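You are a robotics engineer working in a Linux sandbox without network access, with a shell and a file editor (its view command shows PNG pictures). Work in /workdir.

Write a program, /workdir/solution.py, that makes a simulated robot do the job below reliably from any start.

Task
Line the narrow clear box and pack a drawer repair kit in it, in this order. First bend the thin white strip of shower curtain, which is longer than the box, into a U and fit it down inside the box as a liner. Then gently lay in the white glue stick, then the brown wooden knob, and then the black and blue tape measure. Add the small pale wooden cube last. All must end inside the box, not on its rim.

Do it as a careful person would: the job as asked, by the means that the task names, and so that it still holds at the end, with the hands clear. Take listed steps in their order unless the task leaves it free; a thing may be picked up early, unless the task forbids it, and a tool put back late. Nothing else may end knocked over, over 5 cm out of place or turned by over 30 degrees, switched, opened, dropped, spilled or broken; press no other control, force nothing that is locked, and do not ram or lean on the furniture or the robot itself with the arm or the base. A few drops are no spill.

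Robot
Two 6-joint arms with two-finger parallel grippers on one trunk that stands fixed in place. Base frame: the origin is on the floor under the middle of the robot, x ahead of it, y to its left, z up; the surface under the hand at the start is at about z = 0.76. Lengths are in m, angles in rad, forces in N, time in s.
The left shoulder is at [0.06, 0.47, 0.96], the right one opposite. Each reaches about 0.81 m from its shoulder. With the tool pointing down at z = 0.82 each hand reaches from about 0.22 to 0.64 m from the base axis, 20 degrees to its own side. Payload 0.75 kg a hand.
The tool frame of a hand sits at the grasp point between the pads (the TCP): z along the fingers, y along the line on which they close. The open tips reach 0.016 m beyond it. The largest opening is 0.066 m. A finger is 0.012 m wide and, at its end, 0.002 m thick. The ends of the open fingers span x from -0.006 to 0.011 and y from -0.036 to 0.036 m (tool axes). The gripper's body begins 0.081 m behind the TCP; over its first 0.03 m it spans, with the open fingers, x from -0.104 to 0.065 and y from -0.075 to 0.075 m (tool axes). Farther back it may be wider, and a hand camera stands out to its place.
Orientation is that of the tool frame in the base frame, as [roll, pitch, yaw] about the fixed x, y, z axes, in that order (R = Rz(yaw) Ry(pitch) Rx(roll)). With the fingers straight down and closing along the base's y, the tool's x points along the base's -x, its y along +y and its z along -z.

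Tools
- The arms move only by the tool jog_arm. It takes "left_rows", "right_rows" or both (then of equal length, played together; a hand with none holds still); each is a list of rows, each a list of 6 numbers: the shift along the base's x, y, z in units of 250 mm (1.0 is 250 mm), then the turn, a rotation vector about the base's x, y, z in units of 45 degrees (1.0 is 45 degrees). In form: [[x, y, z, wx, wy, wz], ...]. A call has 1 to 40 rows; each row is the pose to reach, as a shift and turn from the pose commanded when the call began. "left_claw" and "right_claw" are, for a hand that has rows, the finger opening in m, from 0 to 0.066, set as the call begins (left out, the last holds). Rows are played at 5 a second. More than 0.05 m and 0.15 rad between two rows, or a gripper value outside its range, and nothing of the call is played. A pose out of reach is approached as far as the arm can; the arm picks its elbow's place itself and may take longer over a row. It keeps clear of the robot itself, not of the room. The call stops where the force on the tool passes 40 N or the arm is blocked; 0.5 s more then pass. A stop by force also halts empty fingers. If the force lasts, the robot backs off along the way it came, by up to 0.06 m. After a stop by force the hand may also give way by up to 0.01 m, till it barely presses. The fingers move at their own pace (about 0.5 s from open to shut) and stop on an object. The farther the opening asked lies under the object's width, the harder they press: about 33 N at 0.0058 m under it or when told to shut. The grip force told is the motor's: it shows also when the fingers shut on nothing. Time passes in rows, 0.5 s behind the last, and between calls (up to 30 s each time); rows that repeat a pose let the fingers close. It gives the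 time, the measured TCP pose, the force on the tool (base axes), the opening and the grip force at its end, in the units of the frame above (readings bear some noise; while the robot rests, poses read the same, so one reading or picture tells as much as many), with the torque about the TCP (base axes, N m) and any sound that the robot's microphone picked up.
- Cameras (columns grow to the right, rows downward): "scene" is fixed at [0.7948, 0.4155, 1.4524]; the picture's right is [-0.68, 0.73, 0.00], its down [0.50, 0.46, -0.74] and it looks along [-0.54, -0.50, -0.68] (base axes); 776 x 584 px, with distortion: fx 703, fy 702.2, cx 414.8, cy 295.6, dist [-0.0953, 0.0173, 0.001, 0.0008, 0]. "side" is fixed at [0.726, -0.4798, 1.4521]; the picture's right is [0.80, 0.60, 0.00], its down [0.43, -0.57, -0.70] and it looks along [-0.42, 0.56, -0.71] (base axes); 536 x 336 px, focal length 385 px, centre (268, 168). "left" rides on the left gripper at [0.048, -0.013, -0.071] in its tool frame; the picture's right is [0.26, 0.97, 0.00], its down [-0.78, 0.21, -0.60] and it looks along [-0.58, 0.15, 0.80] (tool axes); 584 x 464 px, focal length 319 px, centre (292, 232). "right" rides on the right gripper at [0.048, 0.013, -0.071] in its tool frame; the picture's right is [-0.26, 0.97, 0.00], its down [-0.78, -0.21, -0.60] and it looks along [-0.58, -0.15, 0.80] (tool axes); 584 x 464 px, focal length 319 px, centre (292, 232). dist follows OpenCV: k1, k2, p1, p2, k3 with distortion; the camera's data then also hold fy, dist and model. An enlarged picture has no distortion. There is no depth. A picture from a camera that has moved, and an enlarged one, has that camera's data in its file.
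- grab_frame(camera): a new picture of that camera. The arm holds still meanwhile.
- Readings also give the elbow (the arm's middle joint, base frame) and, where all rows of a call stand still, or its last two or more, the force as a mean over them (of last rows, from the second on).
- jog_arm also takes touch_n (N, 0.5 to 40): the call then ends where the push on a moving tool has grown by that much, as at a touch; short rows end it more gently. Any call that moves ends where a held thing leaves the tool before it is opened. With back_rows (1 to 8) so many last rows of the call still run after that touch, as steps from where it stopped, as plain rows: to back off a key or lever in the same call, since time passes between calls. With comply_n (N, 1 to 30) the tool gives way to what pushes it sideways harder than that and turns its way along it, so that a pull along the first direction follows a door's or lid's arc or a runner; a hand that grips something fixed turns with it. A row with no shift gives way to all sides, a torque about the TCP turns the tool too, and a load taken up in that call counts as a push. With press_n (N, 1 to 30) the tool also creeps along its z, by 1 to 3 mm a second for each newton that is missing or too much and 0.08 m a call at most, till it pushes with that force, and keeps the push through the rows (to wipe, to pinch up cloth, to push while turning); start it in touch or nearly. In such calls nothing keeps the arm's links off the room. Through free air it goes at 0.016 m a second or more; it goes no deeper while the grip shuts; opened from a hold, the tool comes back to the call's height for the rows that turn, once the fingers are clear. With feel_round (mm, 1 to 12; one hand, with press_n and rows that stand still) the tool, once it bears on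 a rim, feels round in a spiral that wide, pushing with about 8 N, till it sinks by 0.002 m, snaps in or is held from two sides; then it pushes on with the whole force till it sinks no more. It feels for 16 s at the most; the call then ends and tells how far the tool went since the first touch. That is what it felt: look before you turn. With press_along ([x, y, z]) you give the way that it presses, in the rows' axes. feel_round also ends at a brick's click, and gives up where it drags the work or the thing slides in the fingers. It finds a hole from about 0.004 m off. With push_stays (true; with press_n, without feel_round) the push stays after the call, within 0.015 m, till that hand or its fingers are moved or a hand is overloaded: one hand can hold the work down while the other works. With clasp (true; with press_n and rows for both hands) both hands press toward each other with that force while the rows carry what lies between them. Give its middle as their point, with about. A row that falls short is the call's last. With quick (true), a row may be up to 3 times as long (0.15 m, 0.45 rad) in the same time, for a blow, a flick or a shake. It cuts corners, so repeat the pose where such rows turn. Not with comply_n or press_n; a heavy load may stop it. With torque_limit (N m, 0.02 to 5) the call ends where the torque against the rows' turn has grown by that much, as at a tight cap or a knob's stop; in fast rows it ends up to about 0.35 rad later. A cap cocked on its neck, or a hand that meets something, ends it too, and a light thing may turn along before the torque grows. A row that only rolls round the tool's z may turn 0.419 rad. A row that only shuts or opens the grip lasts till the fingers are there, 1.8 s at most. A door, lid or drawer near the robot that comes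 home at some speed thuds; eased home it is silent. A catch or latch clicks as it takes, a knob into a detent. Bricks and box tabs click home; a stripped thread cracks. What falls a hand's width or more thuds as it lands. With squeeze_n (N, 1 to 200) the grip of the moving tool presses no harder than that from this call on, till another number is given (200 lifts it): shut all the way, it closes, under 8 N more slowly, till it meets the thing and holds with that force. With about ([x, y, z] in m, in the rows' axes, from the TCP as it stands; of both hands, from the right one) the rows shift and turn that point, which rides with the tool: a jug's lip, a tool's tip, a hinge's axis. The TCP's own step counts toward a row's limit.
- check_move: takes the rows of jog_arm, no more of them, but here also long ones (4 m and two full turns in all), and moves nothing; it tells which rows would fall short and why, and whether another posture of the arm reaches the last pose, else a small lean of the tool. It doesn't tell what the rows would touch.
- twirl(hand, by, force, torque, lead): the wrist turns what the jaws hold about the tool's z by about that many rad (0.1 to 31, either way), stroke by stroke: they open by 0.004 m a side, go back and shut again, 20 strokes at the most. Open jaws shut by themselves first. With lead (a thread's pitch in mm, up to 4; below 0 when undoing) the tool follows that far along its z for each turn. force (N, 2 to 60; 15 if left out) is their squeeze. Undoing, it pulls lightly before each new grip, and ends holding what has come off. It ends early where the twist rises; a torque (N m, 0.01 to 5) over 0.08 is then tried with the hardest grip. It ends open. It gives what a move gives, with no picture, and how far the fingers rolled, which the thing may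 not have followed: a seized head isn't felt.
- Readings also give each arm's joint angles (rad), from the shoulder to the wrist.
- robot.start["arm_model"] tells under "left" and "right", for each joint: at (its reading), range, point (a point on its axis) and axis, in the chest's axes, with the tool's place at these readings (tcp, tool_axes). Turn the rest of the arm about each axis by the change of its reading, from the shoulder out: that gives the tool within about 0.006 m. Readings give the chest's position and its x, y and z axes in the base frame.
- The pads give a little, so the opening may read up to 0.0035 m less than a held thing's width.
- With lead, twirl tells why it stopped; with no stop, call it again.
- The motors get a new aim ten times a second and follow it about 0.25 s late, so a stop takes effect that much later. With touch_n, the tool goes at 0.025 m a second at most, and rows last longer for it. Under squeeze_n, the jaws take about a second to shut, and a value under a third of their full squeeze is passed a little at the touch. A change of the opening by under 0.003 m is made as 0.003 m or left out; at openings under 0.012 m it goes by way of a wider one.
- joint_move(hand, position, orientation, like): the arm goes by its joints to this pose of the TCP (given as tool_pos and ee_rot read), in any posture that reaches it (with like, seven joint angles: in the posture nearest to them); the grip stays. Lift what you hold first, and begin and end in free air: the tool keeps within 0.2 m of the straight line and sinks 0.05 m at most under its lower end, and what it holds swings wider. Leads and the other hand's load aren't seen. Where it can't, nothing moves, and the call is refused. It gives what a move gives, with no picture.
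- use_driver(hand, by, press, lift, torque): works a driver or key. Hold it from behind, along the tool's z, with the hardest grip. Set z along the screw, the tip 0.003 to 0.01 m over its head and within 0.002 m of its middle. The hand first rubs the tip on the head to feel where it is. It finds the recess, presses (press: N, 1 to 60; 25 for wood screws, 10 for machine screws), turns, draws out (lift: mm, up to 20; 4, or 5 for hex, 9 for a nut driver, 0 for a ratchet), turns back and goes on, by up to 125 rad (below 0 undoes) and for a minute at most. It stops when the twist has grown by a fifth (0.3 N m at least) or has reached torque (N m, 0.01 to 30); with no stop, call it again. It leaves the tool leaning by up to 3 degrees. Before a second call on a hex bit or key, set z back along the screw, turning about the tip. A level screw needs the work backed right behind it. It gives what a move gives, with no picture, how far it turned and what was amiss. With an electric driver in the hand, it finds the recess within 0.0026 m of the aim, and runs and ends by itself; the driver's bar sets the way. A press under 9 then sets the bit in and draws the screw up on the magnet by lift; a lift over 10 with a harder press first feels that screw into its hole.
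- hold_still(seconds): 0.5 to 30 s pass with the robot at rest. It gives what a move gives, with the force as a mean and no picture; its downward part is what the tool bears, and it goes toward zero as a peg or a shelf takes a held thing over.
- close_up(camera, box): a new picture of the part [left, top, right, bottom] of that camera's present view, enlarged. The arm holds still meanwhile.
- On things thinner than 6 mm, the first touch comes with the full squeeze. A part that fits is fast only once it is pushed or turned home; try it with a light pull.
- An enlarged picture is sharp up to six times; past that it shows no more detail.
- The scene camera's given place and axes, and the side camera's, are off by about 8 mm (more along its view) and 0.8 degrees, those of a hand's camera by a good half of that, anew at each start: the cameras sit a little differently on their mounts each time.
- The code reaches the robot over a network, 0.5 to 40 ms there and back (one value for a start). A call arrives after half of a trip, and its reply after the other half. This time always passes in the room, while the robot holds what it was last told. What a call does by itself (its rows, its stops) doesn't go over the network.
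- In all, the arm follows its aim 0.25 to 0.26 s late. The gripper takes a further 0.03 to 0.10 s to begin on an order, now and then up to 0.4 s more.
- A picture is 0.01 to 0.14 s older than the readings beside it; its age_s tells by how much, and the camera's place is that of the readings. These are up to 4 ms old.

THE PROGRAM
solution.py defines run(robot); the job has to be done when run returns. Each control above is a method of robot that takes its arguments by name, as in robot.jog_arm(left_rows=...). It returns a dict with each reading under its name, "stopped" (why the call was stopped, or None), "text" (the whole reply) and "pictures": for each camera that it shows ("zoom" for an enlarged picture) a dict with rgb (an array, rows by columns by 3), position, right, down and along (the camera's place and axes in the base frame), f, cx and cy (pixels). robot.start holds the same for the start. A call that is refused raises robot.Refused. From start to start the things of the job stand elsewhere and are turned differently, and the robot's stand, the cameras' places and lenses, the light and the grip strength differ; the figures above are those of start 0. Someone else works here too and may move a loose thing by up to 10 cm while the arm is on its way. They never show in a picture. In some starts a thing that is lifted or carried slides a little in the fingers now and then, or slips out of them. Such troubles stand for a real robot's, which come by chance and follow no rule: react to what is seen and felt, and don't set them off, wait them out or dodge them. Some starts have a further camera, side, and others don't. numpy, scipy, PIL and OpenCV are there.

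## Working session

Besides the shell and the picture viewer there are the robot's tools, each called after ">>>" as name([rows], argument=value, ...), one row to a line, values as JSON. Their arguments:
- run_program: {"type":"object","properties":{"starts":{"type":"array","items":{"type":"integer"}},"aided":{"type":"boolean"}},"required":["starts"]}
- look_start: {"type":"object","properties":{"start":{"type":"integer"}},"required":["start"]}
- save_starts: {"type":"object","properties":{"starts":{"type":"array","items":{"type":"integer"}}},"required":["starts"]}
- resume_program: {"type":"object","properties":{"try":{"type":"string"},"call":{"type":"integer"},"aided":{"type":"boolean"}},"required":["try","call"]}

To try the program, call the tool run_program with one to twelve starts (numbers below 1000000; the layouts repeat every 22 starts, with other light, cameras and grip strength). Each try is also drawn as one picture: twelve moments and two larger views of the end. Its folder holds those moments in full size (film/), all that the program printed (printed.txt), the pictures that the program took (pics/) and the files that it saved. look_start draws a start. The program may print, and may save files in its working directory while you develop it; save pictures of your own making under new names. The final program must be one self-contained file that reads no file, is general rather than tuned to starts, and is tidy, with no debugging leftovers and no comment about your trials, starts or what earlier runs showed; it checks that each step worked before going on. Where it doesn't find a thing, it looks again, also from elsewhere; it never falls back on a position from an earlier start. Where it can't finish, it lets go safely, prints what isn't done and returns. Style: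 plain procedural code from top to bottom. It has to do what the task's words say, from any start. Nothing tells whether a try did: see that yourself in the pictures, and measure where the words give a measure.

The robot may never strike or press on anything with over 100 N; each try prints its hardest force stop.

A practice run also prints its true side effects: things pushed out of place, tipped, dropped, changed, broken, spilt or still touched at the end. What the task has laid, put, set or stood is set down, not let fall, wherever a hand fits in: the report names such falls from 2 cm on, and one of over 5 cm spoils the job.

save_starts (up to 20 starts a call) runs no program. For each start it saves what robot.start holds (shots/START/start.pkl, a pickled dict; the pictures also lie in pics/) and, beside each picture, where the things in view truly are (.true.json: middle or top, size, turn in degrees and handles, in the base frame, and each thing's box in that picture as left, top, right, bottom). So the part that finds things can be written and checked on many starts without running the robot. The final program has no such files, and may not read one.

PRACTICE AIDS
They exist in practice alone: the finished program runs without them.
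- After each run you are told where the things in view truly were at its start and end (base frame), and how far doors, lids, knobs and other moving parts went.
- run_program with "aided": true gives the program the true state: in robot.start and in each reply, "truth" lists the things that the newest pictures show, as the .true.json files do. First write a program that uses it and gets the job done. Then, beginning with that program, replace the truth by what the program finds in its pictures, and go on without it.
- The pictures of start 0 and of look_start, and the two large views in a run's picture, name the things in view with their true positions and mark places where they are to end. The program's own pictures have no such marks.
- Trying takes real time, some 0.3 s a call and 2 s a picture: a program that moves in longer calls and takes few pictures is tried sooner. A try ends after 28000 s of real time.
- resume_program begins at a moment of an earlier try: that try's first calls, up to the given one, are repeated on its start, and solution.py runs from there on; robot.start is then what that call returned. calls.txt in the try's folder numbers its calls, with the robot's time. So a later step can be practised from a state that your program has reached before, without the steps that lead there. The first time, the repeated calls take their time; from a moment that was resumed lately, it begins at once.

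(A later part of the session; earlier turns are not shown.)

```bash
cd /workdir; cat src/40*.py src/50*.py
```

```text
# ---------------------------------------------------------------- finding things

def ring(length, width, corner, height):
    """A level rectangle with round corners, as points all round."""
    angle = (np.repeat(np.arange(4), 7) + np.tile(np.linspace(0, 1, 7), 4)) * np.pi / 2
    centre = np.repeat([[1, 1], [-1, 1], [-1, -1], [1, -1]], 7, axis=0) * [length / 2 - corner, width / 2 - corner]
    return np.c_[centre + corner * np.c_[np.cos(angle), np.sin(angle)], np.full(28, height)]


def disc(radius, height):
    return ring(2 * radius, 2 * radius, radius, height)


RIM, FLOOR, BOARD = 0.061, 0.0045, 0.009    # over the table
SHAPES = {    # points whose hull is the thing at rest: x along it, z up from what it lies on
    "box": np.vstack([ring(0.162, 0.090, 0.025, 0.0565), ring(0.161, 0.089, 0.025, 0.0595)]),
    "strip": ring(0.208, 0.060, 0.0, 0.001),
    "folded strip": ring(0.08, 0.060, 0.0, 0.004),
    "stick": np.vstack([disc(0.0055, end)[:, ::-1] for end in (-0.05, 0.05)]) + 0.0055 * UP,
    "knob": np.vstack([disc(0.010, 0.0), disc(0.0155, 0.004), disc(0.016, 0.010), disc(0.011, 0.027)]),
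    "tape": np.vstack([np.vstack([disc(0.0345, side * 0.0145)[:, [0, 2, 1]], disc(0.026, side * 0.018)[:, [0, 2, 1]],
                                  [[-0.0355, side * 0.0145, -0.032], [0.0355, side * 0.0145, -0.032]]])
                       for side in (-1, 1)]).clip([-1, -1, -0.032]) + 0.032 * UP,
    "cube": np.vstack([ring(0.022, 0.022, 0.0, 0.0), ring(0.022, 0.022, 0.0, 0.024)])}
STRIPS = ("strip", "folded strip")
FALLEN = dict(knob=turn([0, 1.83, 0]), tape=turn([np.pi / 2, 0, 0]))      # how these lie when they have toppled
STEP = dict(zip(SHAPES, (0.03, 0.05, 0.05, 0.1, 0.4, 0.4, 0.4)))          # a plain edge in each thing's cue
CLEAR = dict(zip(SHAPES, (0.7, 0.5, 0.42, 0.58, 0.45, 0.45, 0.5)))        # share of the outline that has to show


def finger(side, opening):
    """Points whose hull is one finger, in the tool frame."""
    levels = ((0.0, -0.002, 0.009, 0.002), (0.052, -0.021, 0.018, 0.024), (0.075, -0.030, 0.027, 0.028))
    return np.array([(x, side * (opening / 2 + y), TIP[2] - up)
                     for up, back, front, thick in levels for x in (back, front) for y in (0.0, thick)])


def hide(view, points, margin=5):
    """Mark the part of a picture that the hull of these points covers."""
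    points = points[(points - view["C"]) @ view["R"][:, 2] > 0.005]
    if len(points) > 2:
        outline = cv2.convexHull(project(view, points).clip(-8000, 8000).astype(np.int32))
        cv2.fillConvexPoly(view["free"], outline, 0.0)
        cv2.polylines(view["free"], [outline], True, 0.0, 2 * margin)


def prepare(view):
    """Add a picture's colours relative to the table's, its glare, and what its own fingers leave free."""
    p, R, _ = forward(state[view["hand"]], view["q"] + state[view["hand"]]["error"][:6])
    view["free"] = np.ones(view["rgb"].shape[:2], np.float32)
    for side in (-1, 1):
        hide(view, p + finger(side, view["gap"]) @ R.T)
    rgb = view["rgb"].astype(np.float32) + 8
    sample = rgb[view["free"] > 0][::7]
    sample = sample[sample.max(axis=1) > 0.6 * np.percentile(sample.max(axis=1), 90)]
    tint = np.ptp(np.log(sample), axis=1)
    view["colour"] = np.log(rgb / np.median(sample[tint <= np.percentile(tint, 20) + 0.08], axis=0)).astype(np.float32)
    view["glare"] = cv2.GaussianBlur((view["rgb"].min(axis=2) > 247).astype(np.float32), (0, 0), 1)
    return view


def cue(view, name):
    """A picture in which the thing is brighter than its surroundings."""
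    red, green, blue = cv2.split(view["colour"])
    if name == "box" or name in STRIPS:
        return (red + green + blue) / 3
    if name == "stick":
        return blue
    if name == "knob":
        like = np.minimum(red - green - 0.3, green - blue + 0.1)
    elif name == "cube":
        like = np.minimum(np.minimum(red - blue - 0.22, 0.35 - red + green), green + 1.1)
    else:
        like = np.maximum(-0.9 - np.maximum(red, green), blue - green - 0.3)
    return (0.5 + 4 * like).clip(0, 1)


def sample_at(image, pixels):
    pixels = pixels.astype(np.float32)
    return cv2.remap(image, pixels[..., 0], pixels[..., 1], cv2.INTER_LINEAR)


def smooth(image, free, sigma):
    return cv2.GaussianBlur(image * free, (0, 0), sigma) / (cv2.GaussianBlur(free, (0, 0), sigma) + 1e-6)


def silhouette(view, points, count=80):
    """Evenly spread points of the hull's outline as the camera sees it, and the outward normals in the picture."""
    order = cv2.convexHull(project(view, points).astype(np.float32), returnPoints=False)[:, 0]
    corners = points[np.r_[order, order[0]]]
    run = np.r_[0, np.linalg.norm(np.diff(corners, axis=0), axis=1).cumsum()]
    at = (np.arange(count) + 0.5) / count * run[-1]
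    along = unit(np.diff(project(view, corners), axis=0)[np.searchsorted(run, at) - 1] + 1e-9)
    return np.array([np.interp(at, run, corners[:, k]) for k in range(3)]).T, along[:, ::-1] * [1, -1]


def edge_scores(name, views, cues, p, R, shifts, turns, size):
    """How well the outline, moved in each of these ways, lies on edges of that size, and how much of it is seen;
    each for the thing's +x, +y, -x and -y side."""
    score, seen = np.zeros((2, len(shifts), 4))
    for view, image in zip(views, cues):
        points, normals = silhouette(view, p + SHAPES[name] @ R.T)
        pixels = project(view, (points - p) @ turns.transpose(0, 2, 1) + p + shifts[:, None])
        wide = np.clip(size * view["f"] / np.linalg.norm(p - view["C"]), 1.3, 12)
        image = smooth(image, view["free"], 0.6 * wide)
        ends = [pixels + wide * way for way in (-normals, normals, normals[:, ::-1] * [1, -1], normals[:, ::-1] * [-1, 1])]
        inside, outside, ahead, behind = (sample_at(image, end) for end in ends)
        free = sample_at(view["free"], ends[0]) * sample_at(view["free"], ends[1])
        step = inside - outside
        if name in STRIPS:   # white on a table that is white with glare can't show
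            free = free * (1 - sample_at(view["glare"], ends[1]))
        if name == "box":    # the clear rim shows as a step either way or as a thin dark line
            step = np.maximum(np.abs(step), 2 * (inside + outside - 2 * sample_at(image, pixels)))
            free = free * (1 - np.prod([sample_at(view["glare"], each) for each in (pixels, *ends[:2])], axis=0))
        step = np.sign(step) * np.maximum(np.abs(step) - np.abs(ahead - behind), 0)
        local = ((points - p) @ R)[:, :2] / SHAPES[name][:, :2].max(axis=0)
        sides = np.eye(4)[np.c_[local, -local].argmax(axis=1)] / len(points)
        score += (free * np.tanh(step / STEP[name])) @ sides
        seen += free @ sides
    return score, seen


def fit(name, views, p, R, span=0.012, ways=None):
    """Slide and turn a thing's outline onto its edges in the pictures.

    The ways are twists (shift, turn); left out, it moves as on a table. The result holds the pose, how clear the
    edges are (0 to 1) in all and on each side, and how many outlines' worth of them were in view."""
    if ways is None:
        ways = np.eye(6)[[0, 1] if name == "knob" and abs(R[2, 2]) > 0.9 else [0, 1, 5]]
    ways = ways * np.repeat([1.0, 0.7 / np.linalg.norm(SHAPES[name][:, :2], axis=1).max()], 3)
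    grid = np.array(list(itertools.product((0, -1, 1, -2, 2, -3, 3)[:7 if len(ways) < 4 else 5], repeat=len(ways)))) @ ways
    views = [view for view in views
             if sample_at(view["free"], project(view, silhouette(view, p + SHAPES[name] @ R.T)[0])[None]).mean() > 0.1]
    cues = [cue(view, name) for view in views]
    for size in np.geomspace(span / 3, {"strip": 0.0008, "folded strip": 0.002}.get(name, 0.0002), 5):
        shifts, turns = size * grid[:, :3], turn(size * grid[:, 3:])
        score, seen = edge_scores(name, views, cues, p, R, shifts, turns, size * 0.7)
        best = np.argmax(score.sum(axis=1) - 0.002 * np.linalg.norm(grid[:, :3], axis=1))
        p, R = p + shifts[best], turns[best] @ R
    score, seen = score[best], seen[best]
    return dict(p=p, R=R, clear=score.sum() / (seen.sum() + 0.05), sides=score / (seen + 0.03), seen=seen.sum())


def candidates(name, views, low, high, level, lie, count=4):
    """The likeliest poses of a thing that lies in this way, at this level, within a rectangle of the table."""
    cell = 0.002
    points = SHAPES[name] @ lie.T
    foot = np.r_[points[:, :2].mean(axis=0), points[:, 2].min() - SHAPES[name][:, 2].min()]
    points = points - foot
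    places = np.stack(np.meshgrid(*(np.arange(a - 0.11, b + 0.11, cell) for a, b in zip(low, high)),
                                  [level + points[:, 2].mean()], indexing="ij"), axis=-1)[:, :, 0]
    total, weight = np.zeros((2,) + places.shape[:2], np.float32)
    for view in views:
        pixels = project(view, places)
        free = cv2.erode(sample_at(view["free"], pixels), np.ones((3, 3)))
        flat = sample_at(smooth(cue(view, name), view["free"], 0.8), pixels)
        if name == "box" or name in STRIPS:
            free *= 1 - cv2.morphologyEx(sample_at(view["glare"], pixels) * free + 1 - free, cv2.MORPH_OPEN, np.ones((41, 41)))
        if name in STRIPS:
            free *= cv2.erode((flat > -0.5).astype(np.float32), np.ones((5, 5)))
        if name == "box":
            flat = np.tanh(np.hypot(*np.gradient(flat)) / (0.5 * STEP[name]))
        elif name == "stick" or name in STRIPS:
            flat = np.tanh((flat - smooth(flat, free, 3)) / (0.3 * STEP[name]))
        total += flat * free
        weight += free
    total /= weight + 0.3
    best, yaws = np.full((2,) + total.shape, -np.inf)
    reach = int(np.linalg.norm(points[:, :2], axis=1).max() / cell) + 10
    for yaw in np.arange(0, np.pi if lie[2, 2] > 0.9 else 2 * np.pi, 4.0 / (reach - 10)):
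        corners = (points @ turn(yaw * UP).T)[:, 1::-1] / cell + reach
        shape = np.zeros((2 * reach + 1,) * 2, np.float32)
        cv2.fillConvexPoly(shape, cv2.convexHull((16 * corners).astype(np.int32)), 1.0, shift=4)
        if name == "box":
            shape = np.hypot(*np.gradient(cv2.GaussianBlur(shape, (0, 0), 1)))
        shape -= cv2.GaussianBlur(shape, (0, 0), 4)
        across = np.tensordot(heading(yaw + np.pi / 2)[:2], np.indices(shape.shape) - reach, 1)
        score = np.minimum(*(cv2.filter2D(total, -1, shape * (side * across > 0)) for side in (-1, 1)))
        best, yaws = np.maximum(best, score), np.where(score > best, yaw, yaws)
    inside = np.all((places[..., :2] >= low) & (places[..., :2] <= high), axis=-1)
    peaks = np.argwhere(inside & (best == ndimage.maximum_filter(best, 9)))
    peaks = peaks[np.argsort(-best[tuple(peaks.T)])[:count]]
    quarters = np.arange(1 if lie[2, 2] > 0.9 else 4) * np.pi / 2      # toppled things look much alike when turned
    poses = [(np.r_[places[i, j, :2], level], turn((yaws[i, j] + more) * UP)) for i, j in peaks for more in quarters]
    return [(p - R @ foot, R @ lie) for p, R in poses]


def middle(name, thing):
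    return thing["p"] + thing["R"] @ SHAPES[name].mean(axis=0)


def over_box(point):
    box = state["things"].get("box")
    return box is not None and np.all(np.abs((point - box["p"]) @ box["R"])[:2] < [0.07, 0.035])


def settle(name, views, found):
    """Fit a thing anew at the level of what it lies on: the box's floor, the wooden board or the table."""
    points = found["p"] + SHAPES[name] @ found["R"].T
    centre, level = middle(name, found), state["table"]
    if name == "box" or name in STRIPS:
        return found
    if over_box(centre):
        level += FLOOR
    else:
        around = points + 0.008 * unit((points - centre) * [1, 1, 0] + 1e-9)
        around[:, 2] = level + BOARD
        pixels = [project(view, around)[None] for view in views]
        wood = [sample_at(cue(view, "cube"), each) - 0.5 for view, each in zip(views, pixels)]
        level += BOARD * (np.sum(wood * np.array([sample_at(view["free"], each) for view, each in zip(views, pixels)])) > 0)
    rise = level - points[:, 2].min()
    return fit(name, views, found["p"] + rise * UP, found["R"]) if abs(rise) > 0.001 else found


def shows(name, found, share=1.0):
    return found["clear"] > share * CLEAR[name] and found["seen"] > 0.2


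def whole(name, found, ends=max):
    """Whether one of a long thing's ends (or, with min, each) shows besides its edges: plain edges are all over."""
    return name not in (*STRIPS, "stick") or min(*found["sides"][1::2], ends(found["sides"][::2])) > 0.25


def merit(found):
    return found["clear"] * found["seen"] / (found["seen"] + 0.3)


def find(name, views, low=(0.2, -0.56), high=(0.6, 0.46)):
    """The thing's pose within a rectangle of the table, or None where these pictures don't show it."""
    levels = state["table"] + np.array([0.0, BOARD] if name == "stick" else [0.0])
    lies = [np.eye(3), FALLEN[name]] if name in FALLEN else [np.eye(3)]
    fits = [fit(name, views, p, R) for level in levels for lie in lies
            for p, R in candidates(name, views, low, high, level, lie)]
    fits = [settle(name, views, found) for found in fits if found["clear"] > 0.8 * CLEAR[name]]
    ends = min if name == "stick" else max
    fits = [found for found in fits if shows(name, found) and whole(name, found, ends) and found["seen"] > 1.2]
    return max(fits, key=merit, default=None)


# ---------------------------------------------------------------- planning grips

LEANS = (0.15, 0.3, 0.0, 0.45, -0.15, 0.6, -0.3, 0.75, -0.45, -0.6)
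GRIPS = {   # width in the fingers, opening on the way to it, the grip's height on the thing and depth in the fingers
    "stick": dict(width=0.010, opening=0.030, height=0.0055, depth=0.003, yaw=0.0, leans=LEANS),
    "knob": dict(width=0.021, opening=0.043, height=0.026, depth=0.009, yaw=0.0, leans=LEANS),
    "tape": dict(width=0.032, opening=0.056, height=0.045, depth=0.017, yaw=0.0, leans=LEANS),
    "cube": dict(width=0.022, opening=0.044, height=0.015, depth=0.009, yaw=0.0, leans=LEANS),
    "fallen knob": dict(width=0.021, opening=0.046, height=0.024, depth=0.006, yaw=0.0, leans=(-1.83, -1.6, -2.05)),
    "fallen tape": dict(width=0.063, opening=OPEN, height=0.050, depth=0.005, yaw=np.pi / 2, wedge=0.012,
                        leans=(0.8, -0.8, 0.95, -0.95, 0.65, -0.65, 1.1, -1.1, 1.25, -1.25, 1.4, -1.4))}
TURNS = dict(stick=2, knob=24, tape=2, cube=4)      # the kit in its order, and how many turns of each look alike
RELEASE = 0.007     # the fingers open by this much to let go
TRAVEL = 0.13       # height of the fingertips over the table on their way
CLUTTER = 0.032     # the hand's body stays higher than this, clear of the dishes and whatever else lies about
BODY = [((-0.025, -0.075, -0.078), (0.025, 0.075, -0.078)), ((0.02, -0.035, -0.073), (0.058, 0.035, -0.073)),
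        ((0.065, -0.035, -0.11), (0.065, 0.035, -0.083)), ((-0.098, -0.023, -0.089), (-0.02, 0.023, -0.089)),
        ((-0.118, -0.023, -0.13), (-0.118, 0.023, -0.11))]      # faces of the rail, the camera and the housing
FACES = {name: np.unique(ConvexHull(points).equations.round(5), axis=0) for name, points in dict(
    {name: SHAPES[name] for name in TURNS}, box=np.vstack([ring(0.162, 0.090, 0.024, RIM), ring(0.162, 0.090, 0.024, 0.0)]),
    hollow=np.vstack([ring(0.131, 0.058, 0.014, -0.01), ring(0.160, 0.092, 0.023, 2 * RIM - FLOOR)])).items()}


def hand_points(opening):
    """Points all over the hand, in the tool frame."""
    parts = [np.mgrid[tuple(slice(a, b + 1e-6, (b - a) / np.ceil((b - a) / 0.008) if b > a else 1)
                            for a, b in zip(*face))].reshape(3, -1).T for face in BODY]
    for side in (-1, 1):
        tip, knee, root = finger(side, opening).reshape(3, 4, 3)
        parts += [np.linspace(tip, knee, 16).reshape(-1, 3), np.linspace(knee, root, 6).reshape(-1, 3)]
    return np.vstack(parts)


def clearance(points, things):
    """For each set of points, how near it comes to these things (up to 0.012 m)."""
    room = np.full(points.shape[:-1], 0.012)
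    for name, thing in things.items():
        if name in FACES:
            local = (points - thing["p"]) @ thing["R"]
            near = np.all(np.abs(local) < np.abs(SHAPES[name]).max(axis=0) + 0.012, axis=-1)
            local = np.c_[local[near], np.ones(near.sum())]
            away = (local @ FACES[name].T).max(axis=1)
            if name == "box":
                away = np.maximum(away, -(local @ FACES["hollow"].T).max(axis=1))
            room[near] = np.minimum(room[near], away)
    return room.min(axis=-1)


def tool_axes(yaw, lean=0.0):
    """Fingers down, with the camera's side toward this heading and the hand leaning that way."""
    return turn(yaw * UP) @ turn([0, lean, 0]) @ np.diag([1.0, -1.0, -1.0])


def make_hold(style, lean):
    """A way to hold a thing: the tool's pose in the thing's own frame, and the fingers' opening on it."""
    R = tool_axes(style["yaw"], lean)
    p = style["height"] * UP - R @ (TIP - style["depth"] * UP)
    p[2] = max(p[2], 0.002 + 0.006 * abs(np.sin(lean)) - (R @ TIP)[2])
    return dict(p=p, R=R, width=style["width"], wedge=style.get("wedge", 0.0))


def grip_pose(hold, thing):
    """The tool's pose when it holds a thing that has this pose."""
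    return thing["p"] + thing["R"] @ hold["p"], thing["R"] @ hold["R"]


def way_out(R):
    """The steepest way up that leaves a thing between the fingers untouched."""
    return unit(UP - R[:, 1] * R[2, 1])


def raised(p, R, height=TRAVEL):
    """This place of the tool, lifted till the fingertips are at least that high over the table."""
    return p + UP * max(0.0, state["table"] + height - (p + R @ TIP)[2])


def strain(hand, p, R):
    """A cost for how far a pose stretches or twists the arm; endless out of reach."""
    if np.linalg.norm(p - 0.2 * R[:, 2] - state[hand]["point"][1]) > 0.605:
        return np.inf
    q = posture(hand, p, R)
    return np.inf if q is None else (max(0.0, 1.0 - q[2]) / 0.25) ** 2 + (max(0.0, 0.7 - q[2]) / 0.06) ** 2 + (q[5] / 2.2) ** 4


def cramp(hand, p, R):
    """A cost for how near a low pose comes to the robot's stand, folds the elbow or straightens the wrist."""
    q = posture(hand, p, R)
    if q is None:
        return np.inf
    return np.sum(np.maximum(0.0, [(0.255 - p[0] + 0.08 * R[0, 2]) / 0.012, (q[2] - 2.55) / 0.08, (0.5 - q[4]) / 0.15]) ** 2)


def best_grip(hand, name, hold, choices, opening, things):
    """Of these poses of a thing, the one at which the hand has the most room and ease; and its cost."""
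    others = {each: thing for each, thing in things.items() if each != name}
    poses = [grip_pose(hold, choice) for choice in choices]
    shell = hand_points(opening)
    points = np.array([p + shell @ R.T for p, R in poses])
    ways = np.array([way_out(R) for _, R in poses])[:, None]
    room = np.min([clearance(points + rise * ways, others) for rise in (0.0, 0.02, 0.04)], axis=0)
    over = points[..., 2] - state["table"] + np.where(shell[:, 2] < -0.06, -CLUTTER, 0.006)
    room = np.minimum(room, over.min(axis=1))
    costs = np.where(room < -0.002, np.inf, (np.maximum(0.0, 0.008 - room) / 0.002) ** 2)
    costs += [choice.get("cost", 0.0) for choice in choices]
    best = dict(cost=np.inf)
    for k in np.argsort(costs):
        if costs[k] >= best["cost"]:
            break
        p, R = poses[k]
        cost = costs[k] + strain(hand, raised(p, R), R)
        if cost < best["cost"]:
            cost += cramp(hand, p, R)
        if cost < best["cost"]:
            best = dict(choices[k], cost=cost, room=room[k])
    return best


def spot(name, things, layout):
    """Where a thing is to go, in the box's frame: the stick along one wall, the knob at one end, the tape behind
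    it, and the cube on the knob, as the floor is full by then."""
    end, side = layout
    if name == "stick":
        return np.array([0.0, side * 0.019, FLOOR + 0.002])
    if name == "knob":
        return np.array([end * 0.039, -side * 0.004, FLOOR])
    knob = (things["knob"]["p"] - things["box"]["p"] + SHAPES["knob"] @ things["knob"]["R"].T) @ things["box"]["R"]
    if name == "tape":
        return np.array([-end * np.clip(0.058 - end * knob[:, 0].mean(), 0.016, 0.027), -side * 0.003, FLOOR])
    return np.r_[knob[:, :2].mean(axis=0), knob[:, 2].max()]


def fallen(name, things):
    return name in FALLEN and things[name]["R"][2, 2] < 0.7


def box_goals(name, things, layout):
    """The poses in which a thing may be let go in the box."""
    rolls = dict(stick=np.arange(-0.5, 0.51, 0.1), knob=(-0.24, -0.12, 0.0, 0.12, 0.24)).get(name, (0.0,))
    turns = 24 if name == "cube" else TURNS[name]
    lie = FALLEN[name] if name == "knob" and fallen(name, things) else np.eye(3)
    box, centre = things["box"], SHAPES[name].mean(axis=0)
    place = spot(name, things, layout) + (0.001 - ((SHAPES[name] - centre) @ lie[2]).min()) * UP
    choices = []
    for yaw, roll in itertools.product(np.arange(turns) * 2 * np.pi / turns, rolls):
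        pose, rest = (dict(p=box["p"] + box["R"] @ place - R @ centre, R=R)
                      for R in (box["R"] @ turn(yaw * UP) @ turn([each, 0, 0]) @ lie for each in (roll, 0.0)))
        choices.append(dict(pose, rest=rest, cost=(roll / (0.5 if name == "stick" else 0.14)) ** 2))
    return choices


def tipped_up(tape, angle=np.pi / 2):
    """The pose of the toppled tape measure when it is tipped by this angle over the edge of its base."""
    side = np.sign(tape["R"][2, 1])
    edge, R = tape["p"] - 0.0145 * side * tape["R"][:, 1], turn(-side * angle * tape["R"][:, 0])
    return dict(p=edge + R @ (tape["p"] - edge) - 0.003 * np.sin(angle) * UP, R=R @ tape["R"])


def standing_goals(tape, things):
    """The poses in which the toppled tape measure may be stood up, each with the one it is first drawn into."""
    others = {name: thing for name, thing in things.items() if name != "tape"}
    centre, choices = middle("tape", tape), []
    for spin, x, y in itertools.product(np.linspace(-1.6, 1.6, 9), (0.0, -0.04), (0.0, 0.04, 0.08)):
        shift, R = np.array([x, y * np.sign(centre[1] - things["box"]["p"][1]), 0.0]), turn(spin * UP)
        flat = dict(p=centre + shift + R @ (tape["p"] - centre), R=R @ tape["R"])
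        points = np.vstack([pose["p"] + SHAPES["tape"] @ pose["R"].T for pose in (flat, tipped_up(flat))])
        if clearance(points, others) > 0.003:
            choices.append(dict(tipped_up(flat), flat=flat, cost=(spin / 0.6) ** 2 + (np.hypot(x, y) / 0.04) ** 2))
    return choices


def plan_take(hand, name, style, hold, things):
    thing = things[name]
    choices = [dict(p=thing["p"], R=thing["R"] @ turn(2 * np.pi * k / TURNS[name] * UP)) for k in range(TURNS[name])]
    plans = []
    for share in (1.0, 0.5):
        opening = style["width"] + share * (style["opening"] - style["width"])
        take = best_grip(hand, name, hold, choices, opening, things)
        plans.append(dict(take, opening=opening, cost=take["cost"] + 6 * (1 - share)))
    return min(plans, key=lambda take: take["cost"])


def plan_move(name, things, layout):
    """The hand and the hold with which a thing is best brought into the box, or the toppled tape measure stood up."""
    style = GRIPS["fallen " + name if fallen(name, things) else name]
    best = dict(cost=np.inf)
    for lean, hand in itertools.product(style["leans"], HANDS):
        cost, hold = ((abs(lean) - abs(style["leans"][0])) / 0.35) ** 2 + (lean < 0), make_hold(style, lean)
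        cost += 2 * state["tried"].count((name, hand, lean))
        if cost < best["cost"]:
            take = plan_take(hand, name, style, hold, things)
            if cost + take["cost"] < best["cost"]:
                goals = standing_goals(take, things) if hold["wedge"] else box_goals(name, things, layout)
                put = best_grip(hand, name, hold, goals, hold["width"] + RELEASE, things) if goals else dict(cost=np.inf)
                if cost + take["cost"] + put["cost"] < best["cost"]:
                    best = dict(cost=cost + take["cost"] + put["cost"], hand=hand, lean=lean, hold=hold, take=take, put=put)
    return best


def packing_cost(layout):
    """How awkward it would be to put the rest of the kit in, one thing after another."""
    things, total = dict(state["things"]), 0.0
    for name in TURNS:
        if name not in state["packed"]:
            total += min(plan_move(name, things, layout)["cost"], 100.0)
            box = things["box"]
            things[name] = dict(p=box["p"] + box["R"] @ spot(name, things, layout), R=box["R"])
    return total
```

```bash
cd /workdir; cat src/60*.py src/70*.py
```

```text
# ---------------------------------------------------------------- moving about and keeping track

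def other(hand):
    return HANDS[1 - HANDS.index(hand)]


def go(hand, p, R, **options):
    """Move, and see that nothing stopped the arm and that what is held is still in the fingers."""
    for _ in range(4):
        stopped, held = move(hand, p, R, **options) or "", state["held"]
        if held and gap(held["hand"]) < 0.75 * held["width"]:
            state["held"], state["things"][held["name"]] = None, dict(held["home"], p=tool_pose(held["hand"])[0])
            grip(held["hand"], held["width"] + 0.02)
            raise Trouble("the %s slipped out of the fingers" % held["name"])
        friction = "force" in stopped and read_joints(hand)[2] < 0.8     # it reads as a great force in a stretched arm
        if not friction and "left the tool" not in stopped:
            break
    if stopped:
        raise Trouble("the %s arm was stopped: %s" % (hand, stopped))


def within_reach(hand, p, R):
    """This place of the tool, drawn toward the shoulder as far as the arm needs to reach it."""
    inward = unit((state[hand]["point"][0] - p) * [1, 1, 0])
    return next((at for at in p + np.arange(0, 0.1, 0.01)[:, None] * inward if posture(hand, at, R) is not None), p)


def rise(hand, height=TRAVEL):
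    """Lift the fingertips to that height, along the fingers at first."""
    at, axes = tool_pose(hand)
    for level, way in ((min(height, 0.075), way_out(axes)), (height, UP)):
        lift = raised(at, axes, level)[2] - at[2]
        if lift > 0.01:
            at = within_reach(hand, at + lift * way / max(way[2], 0.8), axes)
            go(hand, at, axes, step=0.015)


def travel(hand, p, R, **options):
    """Go to a pose by way of a height that clears everything on the table."""
    rise(hand)
    go(hand, within_reach(hand, raised(p, R), R), R, **options)


def viewpoint(target, yaw, height, slant, lean=0.0):
    """The tool's pose from which its camera looks down on a target from that side."""
    return (np.r_[target[:2], state["table"] + height] + heading(yaw) * ((height + 0.04) * np.tan(slant) - 0.048),
            tool_axes(yaw, lean))


def stand_by(hand, work):
    """Put the free hand out of the other's way, where it has the box in view."""
    box = state["things"]["box"]["p"]
    y = SIDE[hand] * (max(SIDE[hand] * work[1], SIDE[hand] * box[1], -0.03) + 0.27)
    p = np.array([np.clip(box[0] - 0.03, 0.34, 0.42), y, state["table"] + 0.27])
    if np.linalg.norm(tool_pose(hand)[0] - p) > 0.03:
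        travel(hand, p, tool_axes(np.arctan2(*(p - box)[1::-1])), claw=OPEN)


def look(hand):
    """A picture for finding things in, with the other hand marked as in the way."""
    view = prepare(take_picture(hand))
    p, R = tool_pose(other(hand))
    body = np.vstack([np.reshape(BODY, (-1, 3)), np.reshape(BODY, (-1, 3)) * [-1, -1, 1] * [0.3, 1, 1], disc(0.05, -0.26)])
    for part in (finger(-1, gap(other(hand))), finger(1, gap(other(hand))), body):
        hide(view, p + part @ R.T)
    return view


def without(views, things):
    """The same pictures with these things marked as in the way."""
    views = [dict(view, free=view["free"].copy()) for view in views]
    for view, (name, thing) in itertools.product(views, things.items()):
        hide(view, thing["p"] + SHAPES[name] @ thing["R"].T)
    return views


def carried(thing, old, new):
    """A thing's pose after what it rides on has gone from one pose to another."""
    R = new["R"] @ old["R"].T
    return dict(thing, p=new["p"] + R @ (thing["p"] - old["p"]), R=R @ thing["R"])


def note(name, found):
    """Keep a thing's pose; what lies in the box moves with it."""
    things = state["things"]
    if name == "box" and name in things:
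        if found["R"][:, 0] @ things[name]["R"][:, 0] < 0:
            found = dict(found, R=found["R"] @ turn(np.pi * UP))
        for packed in state["packed"]:
            things[packed] = carried(things[packed], things[name], found)
    things[name] = found


def still_there(name, views):
    """Whether the pictures show a thing about where it was; its pose is brought up to date."""
    things = state["things"]
    if name == "box":
        views = without(views, {each: things[each] for each in TURNS if each in things})
    stays, moved = (fit(name, views, things[name]["p"], things[name]["R"], span) for span in (0.0025, 0.012))
    found = moved if moved["clear"] > stays["clear"] + 0.05 and shows(name, moved) else stays
    there = shows(name, found, 0.75) and whole(name, found)
    if there:
        note(name, found)
    return there


def look_round(hand, target):
    """Pictures of a place on the table from those sides that this hand can reach."""
    views = []
    for yaw in SIDE[hand] * np.array([0.5, 1.2, 1.9, 2.6]):
        for p, R in (viewpoint(target, yaw, 0.2, 0.55), viewpoint(target, yaw, 0.2, 0.85, 0.5)):
            if p[0] > 0.22 and strain(hand, p, R) < 8 and np.linalg.norm(p - tool_pose(other(hand))[0]) > 0.22:
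                travel(hand, p, R, claw=OPEN)
                views.append(look(hand))
                break
    return views


def search(name, hands=HANDS, or_as=()):
    """Look for a thing with one hand after the other, first round where it last was, then all over the table.

    Returns the shape in which it was found."""
    last = state["things"].get(name, dict(p=np.array([0.4, 0.0, 0.0])))["p"]
    targets = [last] + [np.array([0.38, y, 0.0]) for y in sorted((-0.35, -0.12, 0.12, 0.35), key=lambda y: abs(y - last[1]))]
    views = []
    for target in targets:
        for hand in sorted(hands, key=lambda each: -SIDE[each] * target[1]):
            if other(hand) in hands:
                travel(other(hand), *survey_pose(other(hand), *SURVEY[-1]), claw=OPEN)
            new = look_round(hand, target)
            views += new
            for kind in (or_as or [name]) if new else ():
                found = find(kind, views, last[:2] - 0.13, last[:2] + 0.13) or find(kind, views)
                if found:
                    note(kind, found)
                    return kind
    raise Trouble("the %s is not to be seen" % name)


def find_box_again(hand):
    """Draw the loaded hand back and let the free one look for the box."""
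    rise(hand, 0.27 if state["held"]["name"] in STRIPS else TRAVEL)
    at, axes = tool_pose(hand)
    go(hand, np.array([0.36, at[1] + SIDE[hand] * 0.17, at[2]]), axes)
    search("box", [other(hand)])
    stand_by(other(hand), state["things"]["box"]["p"])


def inspect(hand):
    """Two pictures of the box, one of them from above by this hand; the box's pose is brought up to date."""
    box = state["things"]["box"]
    along = SIDE[hand] * np.sign(box["R"][1, 0]) * box["R"][:, 0]
    poses = [viewpoint(box["p"], np.arctan2(along[1], along[0]), 0.17, slant) for slant in (0.4, 0.55, 0.7, 0.85)]
    travel(hand, *next((pose for pose in poses if strain(hand, *pose) < 3), poses[-1]), claw=OPEN)
    views = [look(hand), look(other(hand))]
    if not still_there("box", views):
        search("box")
    return views


# ---------------------------------------------------------------- the liner

PINCH, MARGIN = 0.026, 0.005    # opening from which the strip is gathered up, and how far from its end
DRAPE = [   # the fingertips' way along the box, their height over the table, and how far the hand tilts back
    (0.09, 0.26, 1.05), (0.09, 0.195, 1.05), (0.045, 0.176, 0.87), (0.005, 0.156, 0.7), (-0.022, 0.118, 0.5),
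    (-0.04, 0.068, 0.26), (-0.038, 0.044, 0.15), (-0.057, 0.052, 0.05)]
TUCK = [(-0.02, 0.09, 0.05), (-0.02, 0.035, 0.05), (-0.043, 0.03, 0.0), (-0.054, 0.05, 0.0), (-0.055, 0.09, 0.0)]


def at_tips(tips, R):
    return tips - R @ TIP, R


def pinch_pose(name, strip, end, flip, lean):
    """The tool's pose for gathering up one end of the strip, with the corners of the fingertips on the table."""
    along = end * strip["R"][:, 0]
    R = tool_axes(np.arctan2(along[1], along[0]) + flip * np.pi / 2, lean)
    tips = strip["p"] - along * (SHAPES[name][:, 0].max() - MARGIN - PINCH / 2) + 0.005 * abs(np.sin(lean)) * UP
    return at_tips(tips + FLOOR * over_box(tips) * UP, R)


def hang_pose(name, strip, end, flip, lean):
    p, R = pinch_pose(name, strip, end, flip, lean)
    return p + 0.26 * UP + 0.08 * (name == "strip") * end * strip["R"][:, 0], R


def lengthwise(hand):
    """The direction along the box that leads away from this hand's shoulder."""
    along = state["things"]["box"]["R"][:, 0]
    return -SIDE[hand] * np.sign(along[1]) * along


def drape_poses(hand, flip, lean, way=DRAPE):
    """The poses that hang the strip's free end past the box's far rim and draw it back down into a U; and their cost."""
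    box, away = state["things"]["box"], lengthwise(hand)
    R = tool_axes(np.arctan2(away[1], away[0]) + flip * np.pi / 2, lean)
    poses, total = [], 0.0
    for along, height, tilt in way:
        options = [(at_tips(box["p"] + along * away + height * UP, turn(np.cross(away, UP) * (tilt + more)) @ R), more)
                   for more in (0.0, 0.15, 0.3, 0.45)]
        costs = [strain(hand, *pose) + (more / 0.2) ** 2 for pose, more in options]
        poses.append(options[np.argmin(costs)][0])
        total += min(costs) / 3
        if total == np.inf:
            break
    return poses, total


def plan_liner(name, missed):
    """The hand, the strip's end, the side of the hand's camera and the lean with which the lining goes best."""
    best, plan, strip, shell = np.inf, None, state["things"][name], hand_points(PINCH)
    for hand, end, flip, lean in itertools.product(HANDS, (1, -1), (1, -1), (0.35, 0.5, 0.25, -0.35)):
        p, R = pinch_pose(name, strip, end, flip, lean)
        room = clearance(p + shell @ R.T, state["things"])
        cost = ((abs(lean) - 0.35) / 0.05) ** 2 + (max(0.0, 0.008 - room) / 0.002) ** 2 + strain(hand, p, R) + 3 * (lean < 0)
        cost += 20 * sum(np.linalg.norm(p - each) < 0.025 for each in missed)
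        if name == "strip":
            cost += 30 * (p[0] > strip["p"][0])      # the near end lies flat and gathers best
        else:
            cost += 40 * (1 - strip["sides"][1 + end])
        if cost < best and room > 0:
            cost += strain(hand, *hang_pose(name, strip, end, flip, lean)) / 3
            cost += min(drape_poses(hand, flip, 0.4 * lean)[1], 100.0)
            if cost < best:
                best, plan = cost, (hand, end, flip, lean)
    if plan is None:
        raise Trouble("no arm reaches an end of the strip")
    return plan


def pinch_strip(name, hand, end, flip, lean):
    """Gather up the strip's end and lift it till it hangs."""
    things = state["things"]
    stand_by(other(hand), things[name]["p"])
    p, R = pinch_pose(name, things[name], end, flip, lean)
    travel(hand, p, R, claw=PINCH)
    go(hand, p + 0.04 * UP, R, within=0.003)
    if name == "strip" and not still_there(name, [look(hand), look(other(hand))]):
        raise Trouble("the strip is not where it was")
    p, R = pinch_pose(name, things[name], end, flip, lean)
    go(hand, p + 0.015 * UP, R, within=0.0015, step=0.015)
    go(hand, p - 0.007 * UP, R, step=0.005, pressing=True)
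    grip(hand, 0.0, rows=6)
    top = hang_pose(name, things[name], end, flip, lean)[0]
    go(hand, p + 0.18 * (top - p), R, step=0.01)
    if gap(hand) < 0.0008:
        grip(hand, PINCH)
        raise Trouble("the fingers did not get a fold of the strip")
    state["held"] = dict(name=name, hand=hand, width=0.0001, home=things[name], flip=flip, lean=lean)
    go(hand, top, R, step=0.02)


def spread_strip():
    """Draw the held strip out flat on a free part of the table, and let it go."""
    held, things, home = state["held"], state["things"], state["spread"]
    hand, end = held["hand"], np.sign(home["R"][0, 0])
    area = np.mgrid[-0.11:0.111:0.01, -0.05:0.051:0.01, 0.01:0.02].reshape(3, -1).T @ home["R"].T
    for shift, lean in itertools.product(np.arange(0, 0.7, 0.02), (held["lean"], 0.6, -0.35)):
        place = dict(home, p=home["p"] + [0, shift, 0])
        p, R = pinch_pose("strip", place, end, held["flip"], lean)
        poses = [(p + back * end * home["R"][:, 0] + height * UP, R)
                 for back, height in ((0.14, 0.25), (0.14, 0.17), (0.06, 0.08), (0.0, 0.012))]
        if clearance(place["p"] + area, things) > 0.005 and all(strain(hand, *pose) < np.inf for pose in poses):
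            break
    else:
        raise Trouble("there is no room to lay the strip down")
    stand_by(other(hand), place["p"])
    rise(hand, 0.25)
    for pose in poses:
        go(hand, *pose, step=0.015)
    state["held"], things[held["name"]] = None, place
    grip(hand, PINCH)


def trace_strip(view, start, end, across):
    """How far across the line from start to end the strip lies at its start, and how clearly both its edges show."""
    offset, drift, sag = (grid.reshape(-1, 1, 1) for grid in np.meshgrid(
        np.arange(-0.045, 0.046, 0.0015), np.arange(-0.01, 0.011, 0.002), np.arange(-0.008, 0.025, 0.008)))
    t = np.linspace(0, 1, 20)[:, None]
    path = start + offset * across + t * (end - start + (drift - 0.6 * offset) * across - sag * UP)
    image = smooth(cue(view, "strip"), view["free"], 1.0)
    inside, outside = (np.array([sample_at(image, project(view, path + side * half * across)) for side in (-1, 1)])
                       for half in (0.028, 0.032))
    scores = np.tanh((inside - outside) / STEP["strip"]).mean(axis=2)
    best = scores.sum(axis=0).argmax()
    return offset.flat[best], scores[:, best].min()


def skew_on_rim(hand, flip):
    """How far the held strip lies off the middle of the far rim, toward the hand's camera. None if the box is gone."""
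    view, (p, R), away = look(other(hand)), tool_pose(hand), lengthwise(hand)
    across, tips = flip * np.cross(UP, away), p + R @ TIP
    rim = state["things"]["box"]["p"] + 0.077 * away + RIM * UP
    offset, clear = trace_strip(view, rim, rim + 0.6 * (tips - rim), across)
    for place in (tips, rim + offset * across + 0.03 * away - 0.05 * UP):
        hide(view, np.array([each + side * 0.03 * across for each in (place, rim + offset * across) for side in (-1, 1)]))
    return (offset, clear) if still_there("box", [view]) else None


def drape(hand, flip, lean):
    """Lay the hanging strip over the box's far rim, lean the hand till it lies straight there, and draw it down."""
    twisted = 0
    for _ in range(5):
        poses, cost = drape_poses(hand, flip, lean)
        if cost == np.inf:
            raise Trouble("the box is out of the %s arm's reach" % hand)
        for k, pose in enumerate(poses):
            go(hand, *pose, step=0.009 if k else 0.02, within=None if k in (1, 2, 4) else 0.003)
            if k in (3, 5):
                skew = skew_on_rim(hand, flip)
                if skew is None or (abs(skew[0]) > 0.009 or skew[1] < 0.6 if k == 3 else abs(skew[0]) > 0.018 and skew[1] > 0.6):
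                    break
                poses[k + 1:] = drape_poses(hand, flip, lean)[0][k + 1:] or poses[k + 1:]
        else:
            return
        for pose in poses[k - 1::-1]:
            go(hand, *pose, step=0.012)
        if skew is None:
            find_box_again(hand)
            continue
        twisted += int(skew[1] < 0.6) + int(skew[1] < 0.25)
        if twisted > 1:
            break
        leans = np.linspace(lean + np.clip(skew[0] / 0.11, -0.25, 0.25), lean, 4)
        lean = next((each for each in leans if drape_poses(hand, flip, each)[1] < np.inf), lean)
    raise Trouble("the strip does not lie straight over the box")


def tuck_in(hand, flip):
    """Let go of the strip, and stroke its end, which the pinch has creased, against the box's wall."""
    state["held"], state["things"]["strip"] = None, state["things"]["box"]
    grip(hand, 0.012, rows=4)
    at, axes = tool_pose(hand)
    go(hand, at + 0.04 * UP, axes, step=0.008)
    poses, cost = drape_poses(hand, flip, 0.0, TUCK)
    for pose in poses if cost < np.inf else ():
        go(hand, *pose, step=0.008, within=0.003, claw=0.0)


def check_liner(first):
    """See that the strip runs along the middle of the box's floor; where one hand can't, the other looks."""
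    for hand in (first, other(first)):
        stand_by(other(hand), state["things"]["box"]["p"])
        view, away = inspect(hand)[0], lengthwise(hand)
        floor = state["things"]["box"]["p"] + FLOOR * UP
        offset, clear = trace_strip(view, floor + 0.055 * away, floor - 0.015 * away, np.cross(UP, away))
        if abs(offset) < 0.012 and clear > 0.55:
            return
    raise Trouble("the strip does not lie along the box's floor")


def line_box():
    things, name, missed = state["things"], "strip", []
    state["spread"] = things[name]
    for _ in range(8):
        try:
            hand, end, flip, lean = plan_liner(name, missed)
            missed.append(pinch_pose(name, things[name], end, flip, lean)[0])
            pinch_strip(name, hand, end, flip, lean)
            if name == "strip":
                stand_by(other(hand), things["box"]["p"])
                drape(hand, flip, 0.4 * lean)
                tuck_in(hand, flip)
                return check_liner(hand)
        except Trouble as trouble:
            print("Lining the box:", trouble)
        if state["held"]:
            try:
                spread_strip()
            except Trouble as trouble:
                if state["held"]:
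                    raise
                print("Laying the strip down:", trouble)
        name = search(name, or_as=STRIPS)
    raise Trouble("the strip could not be laid in")
```

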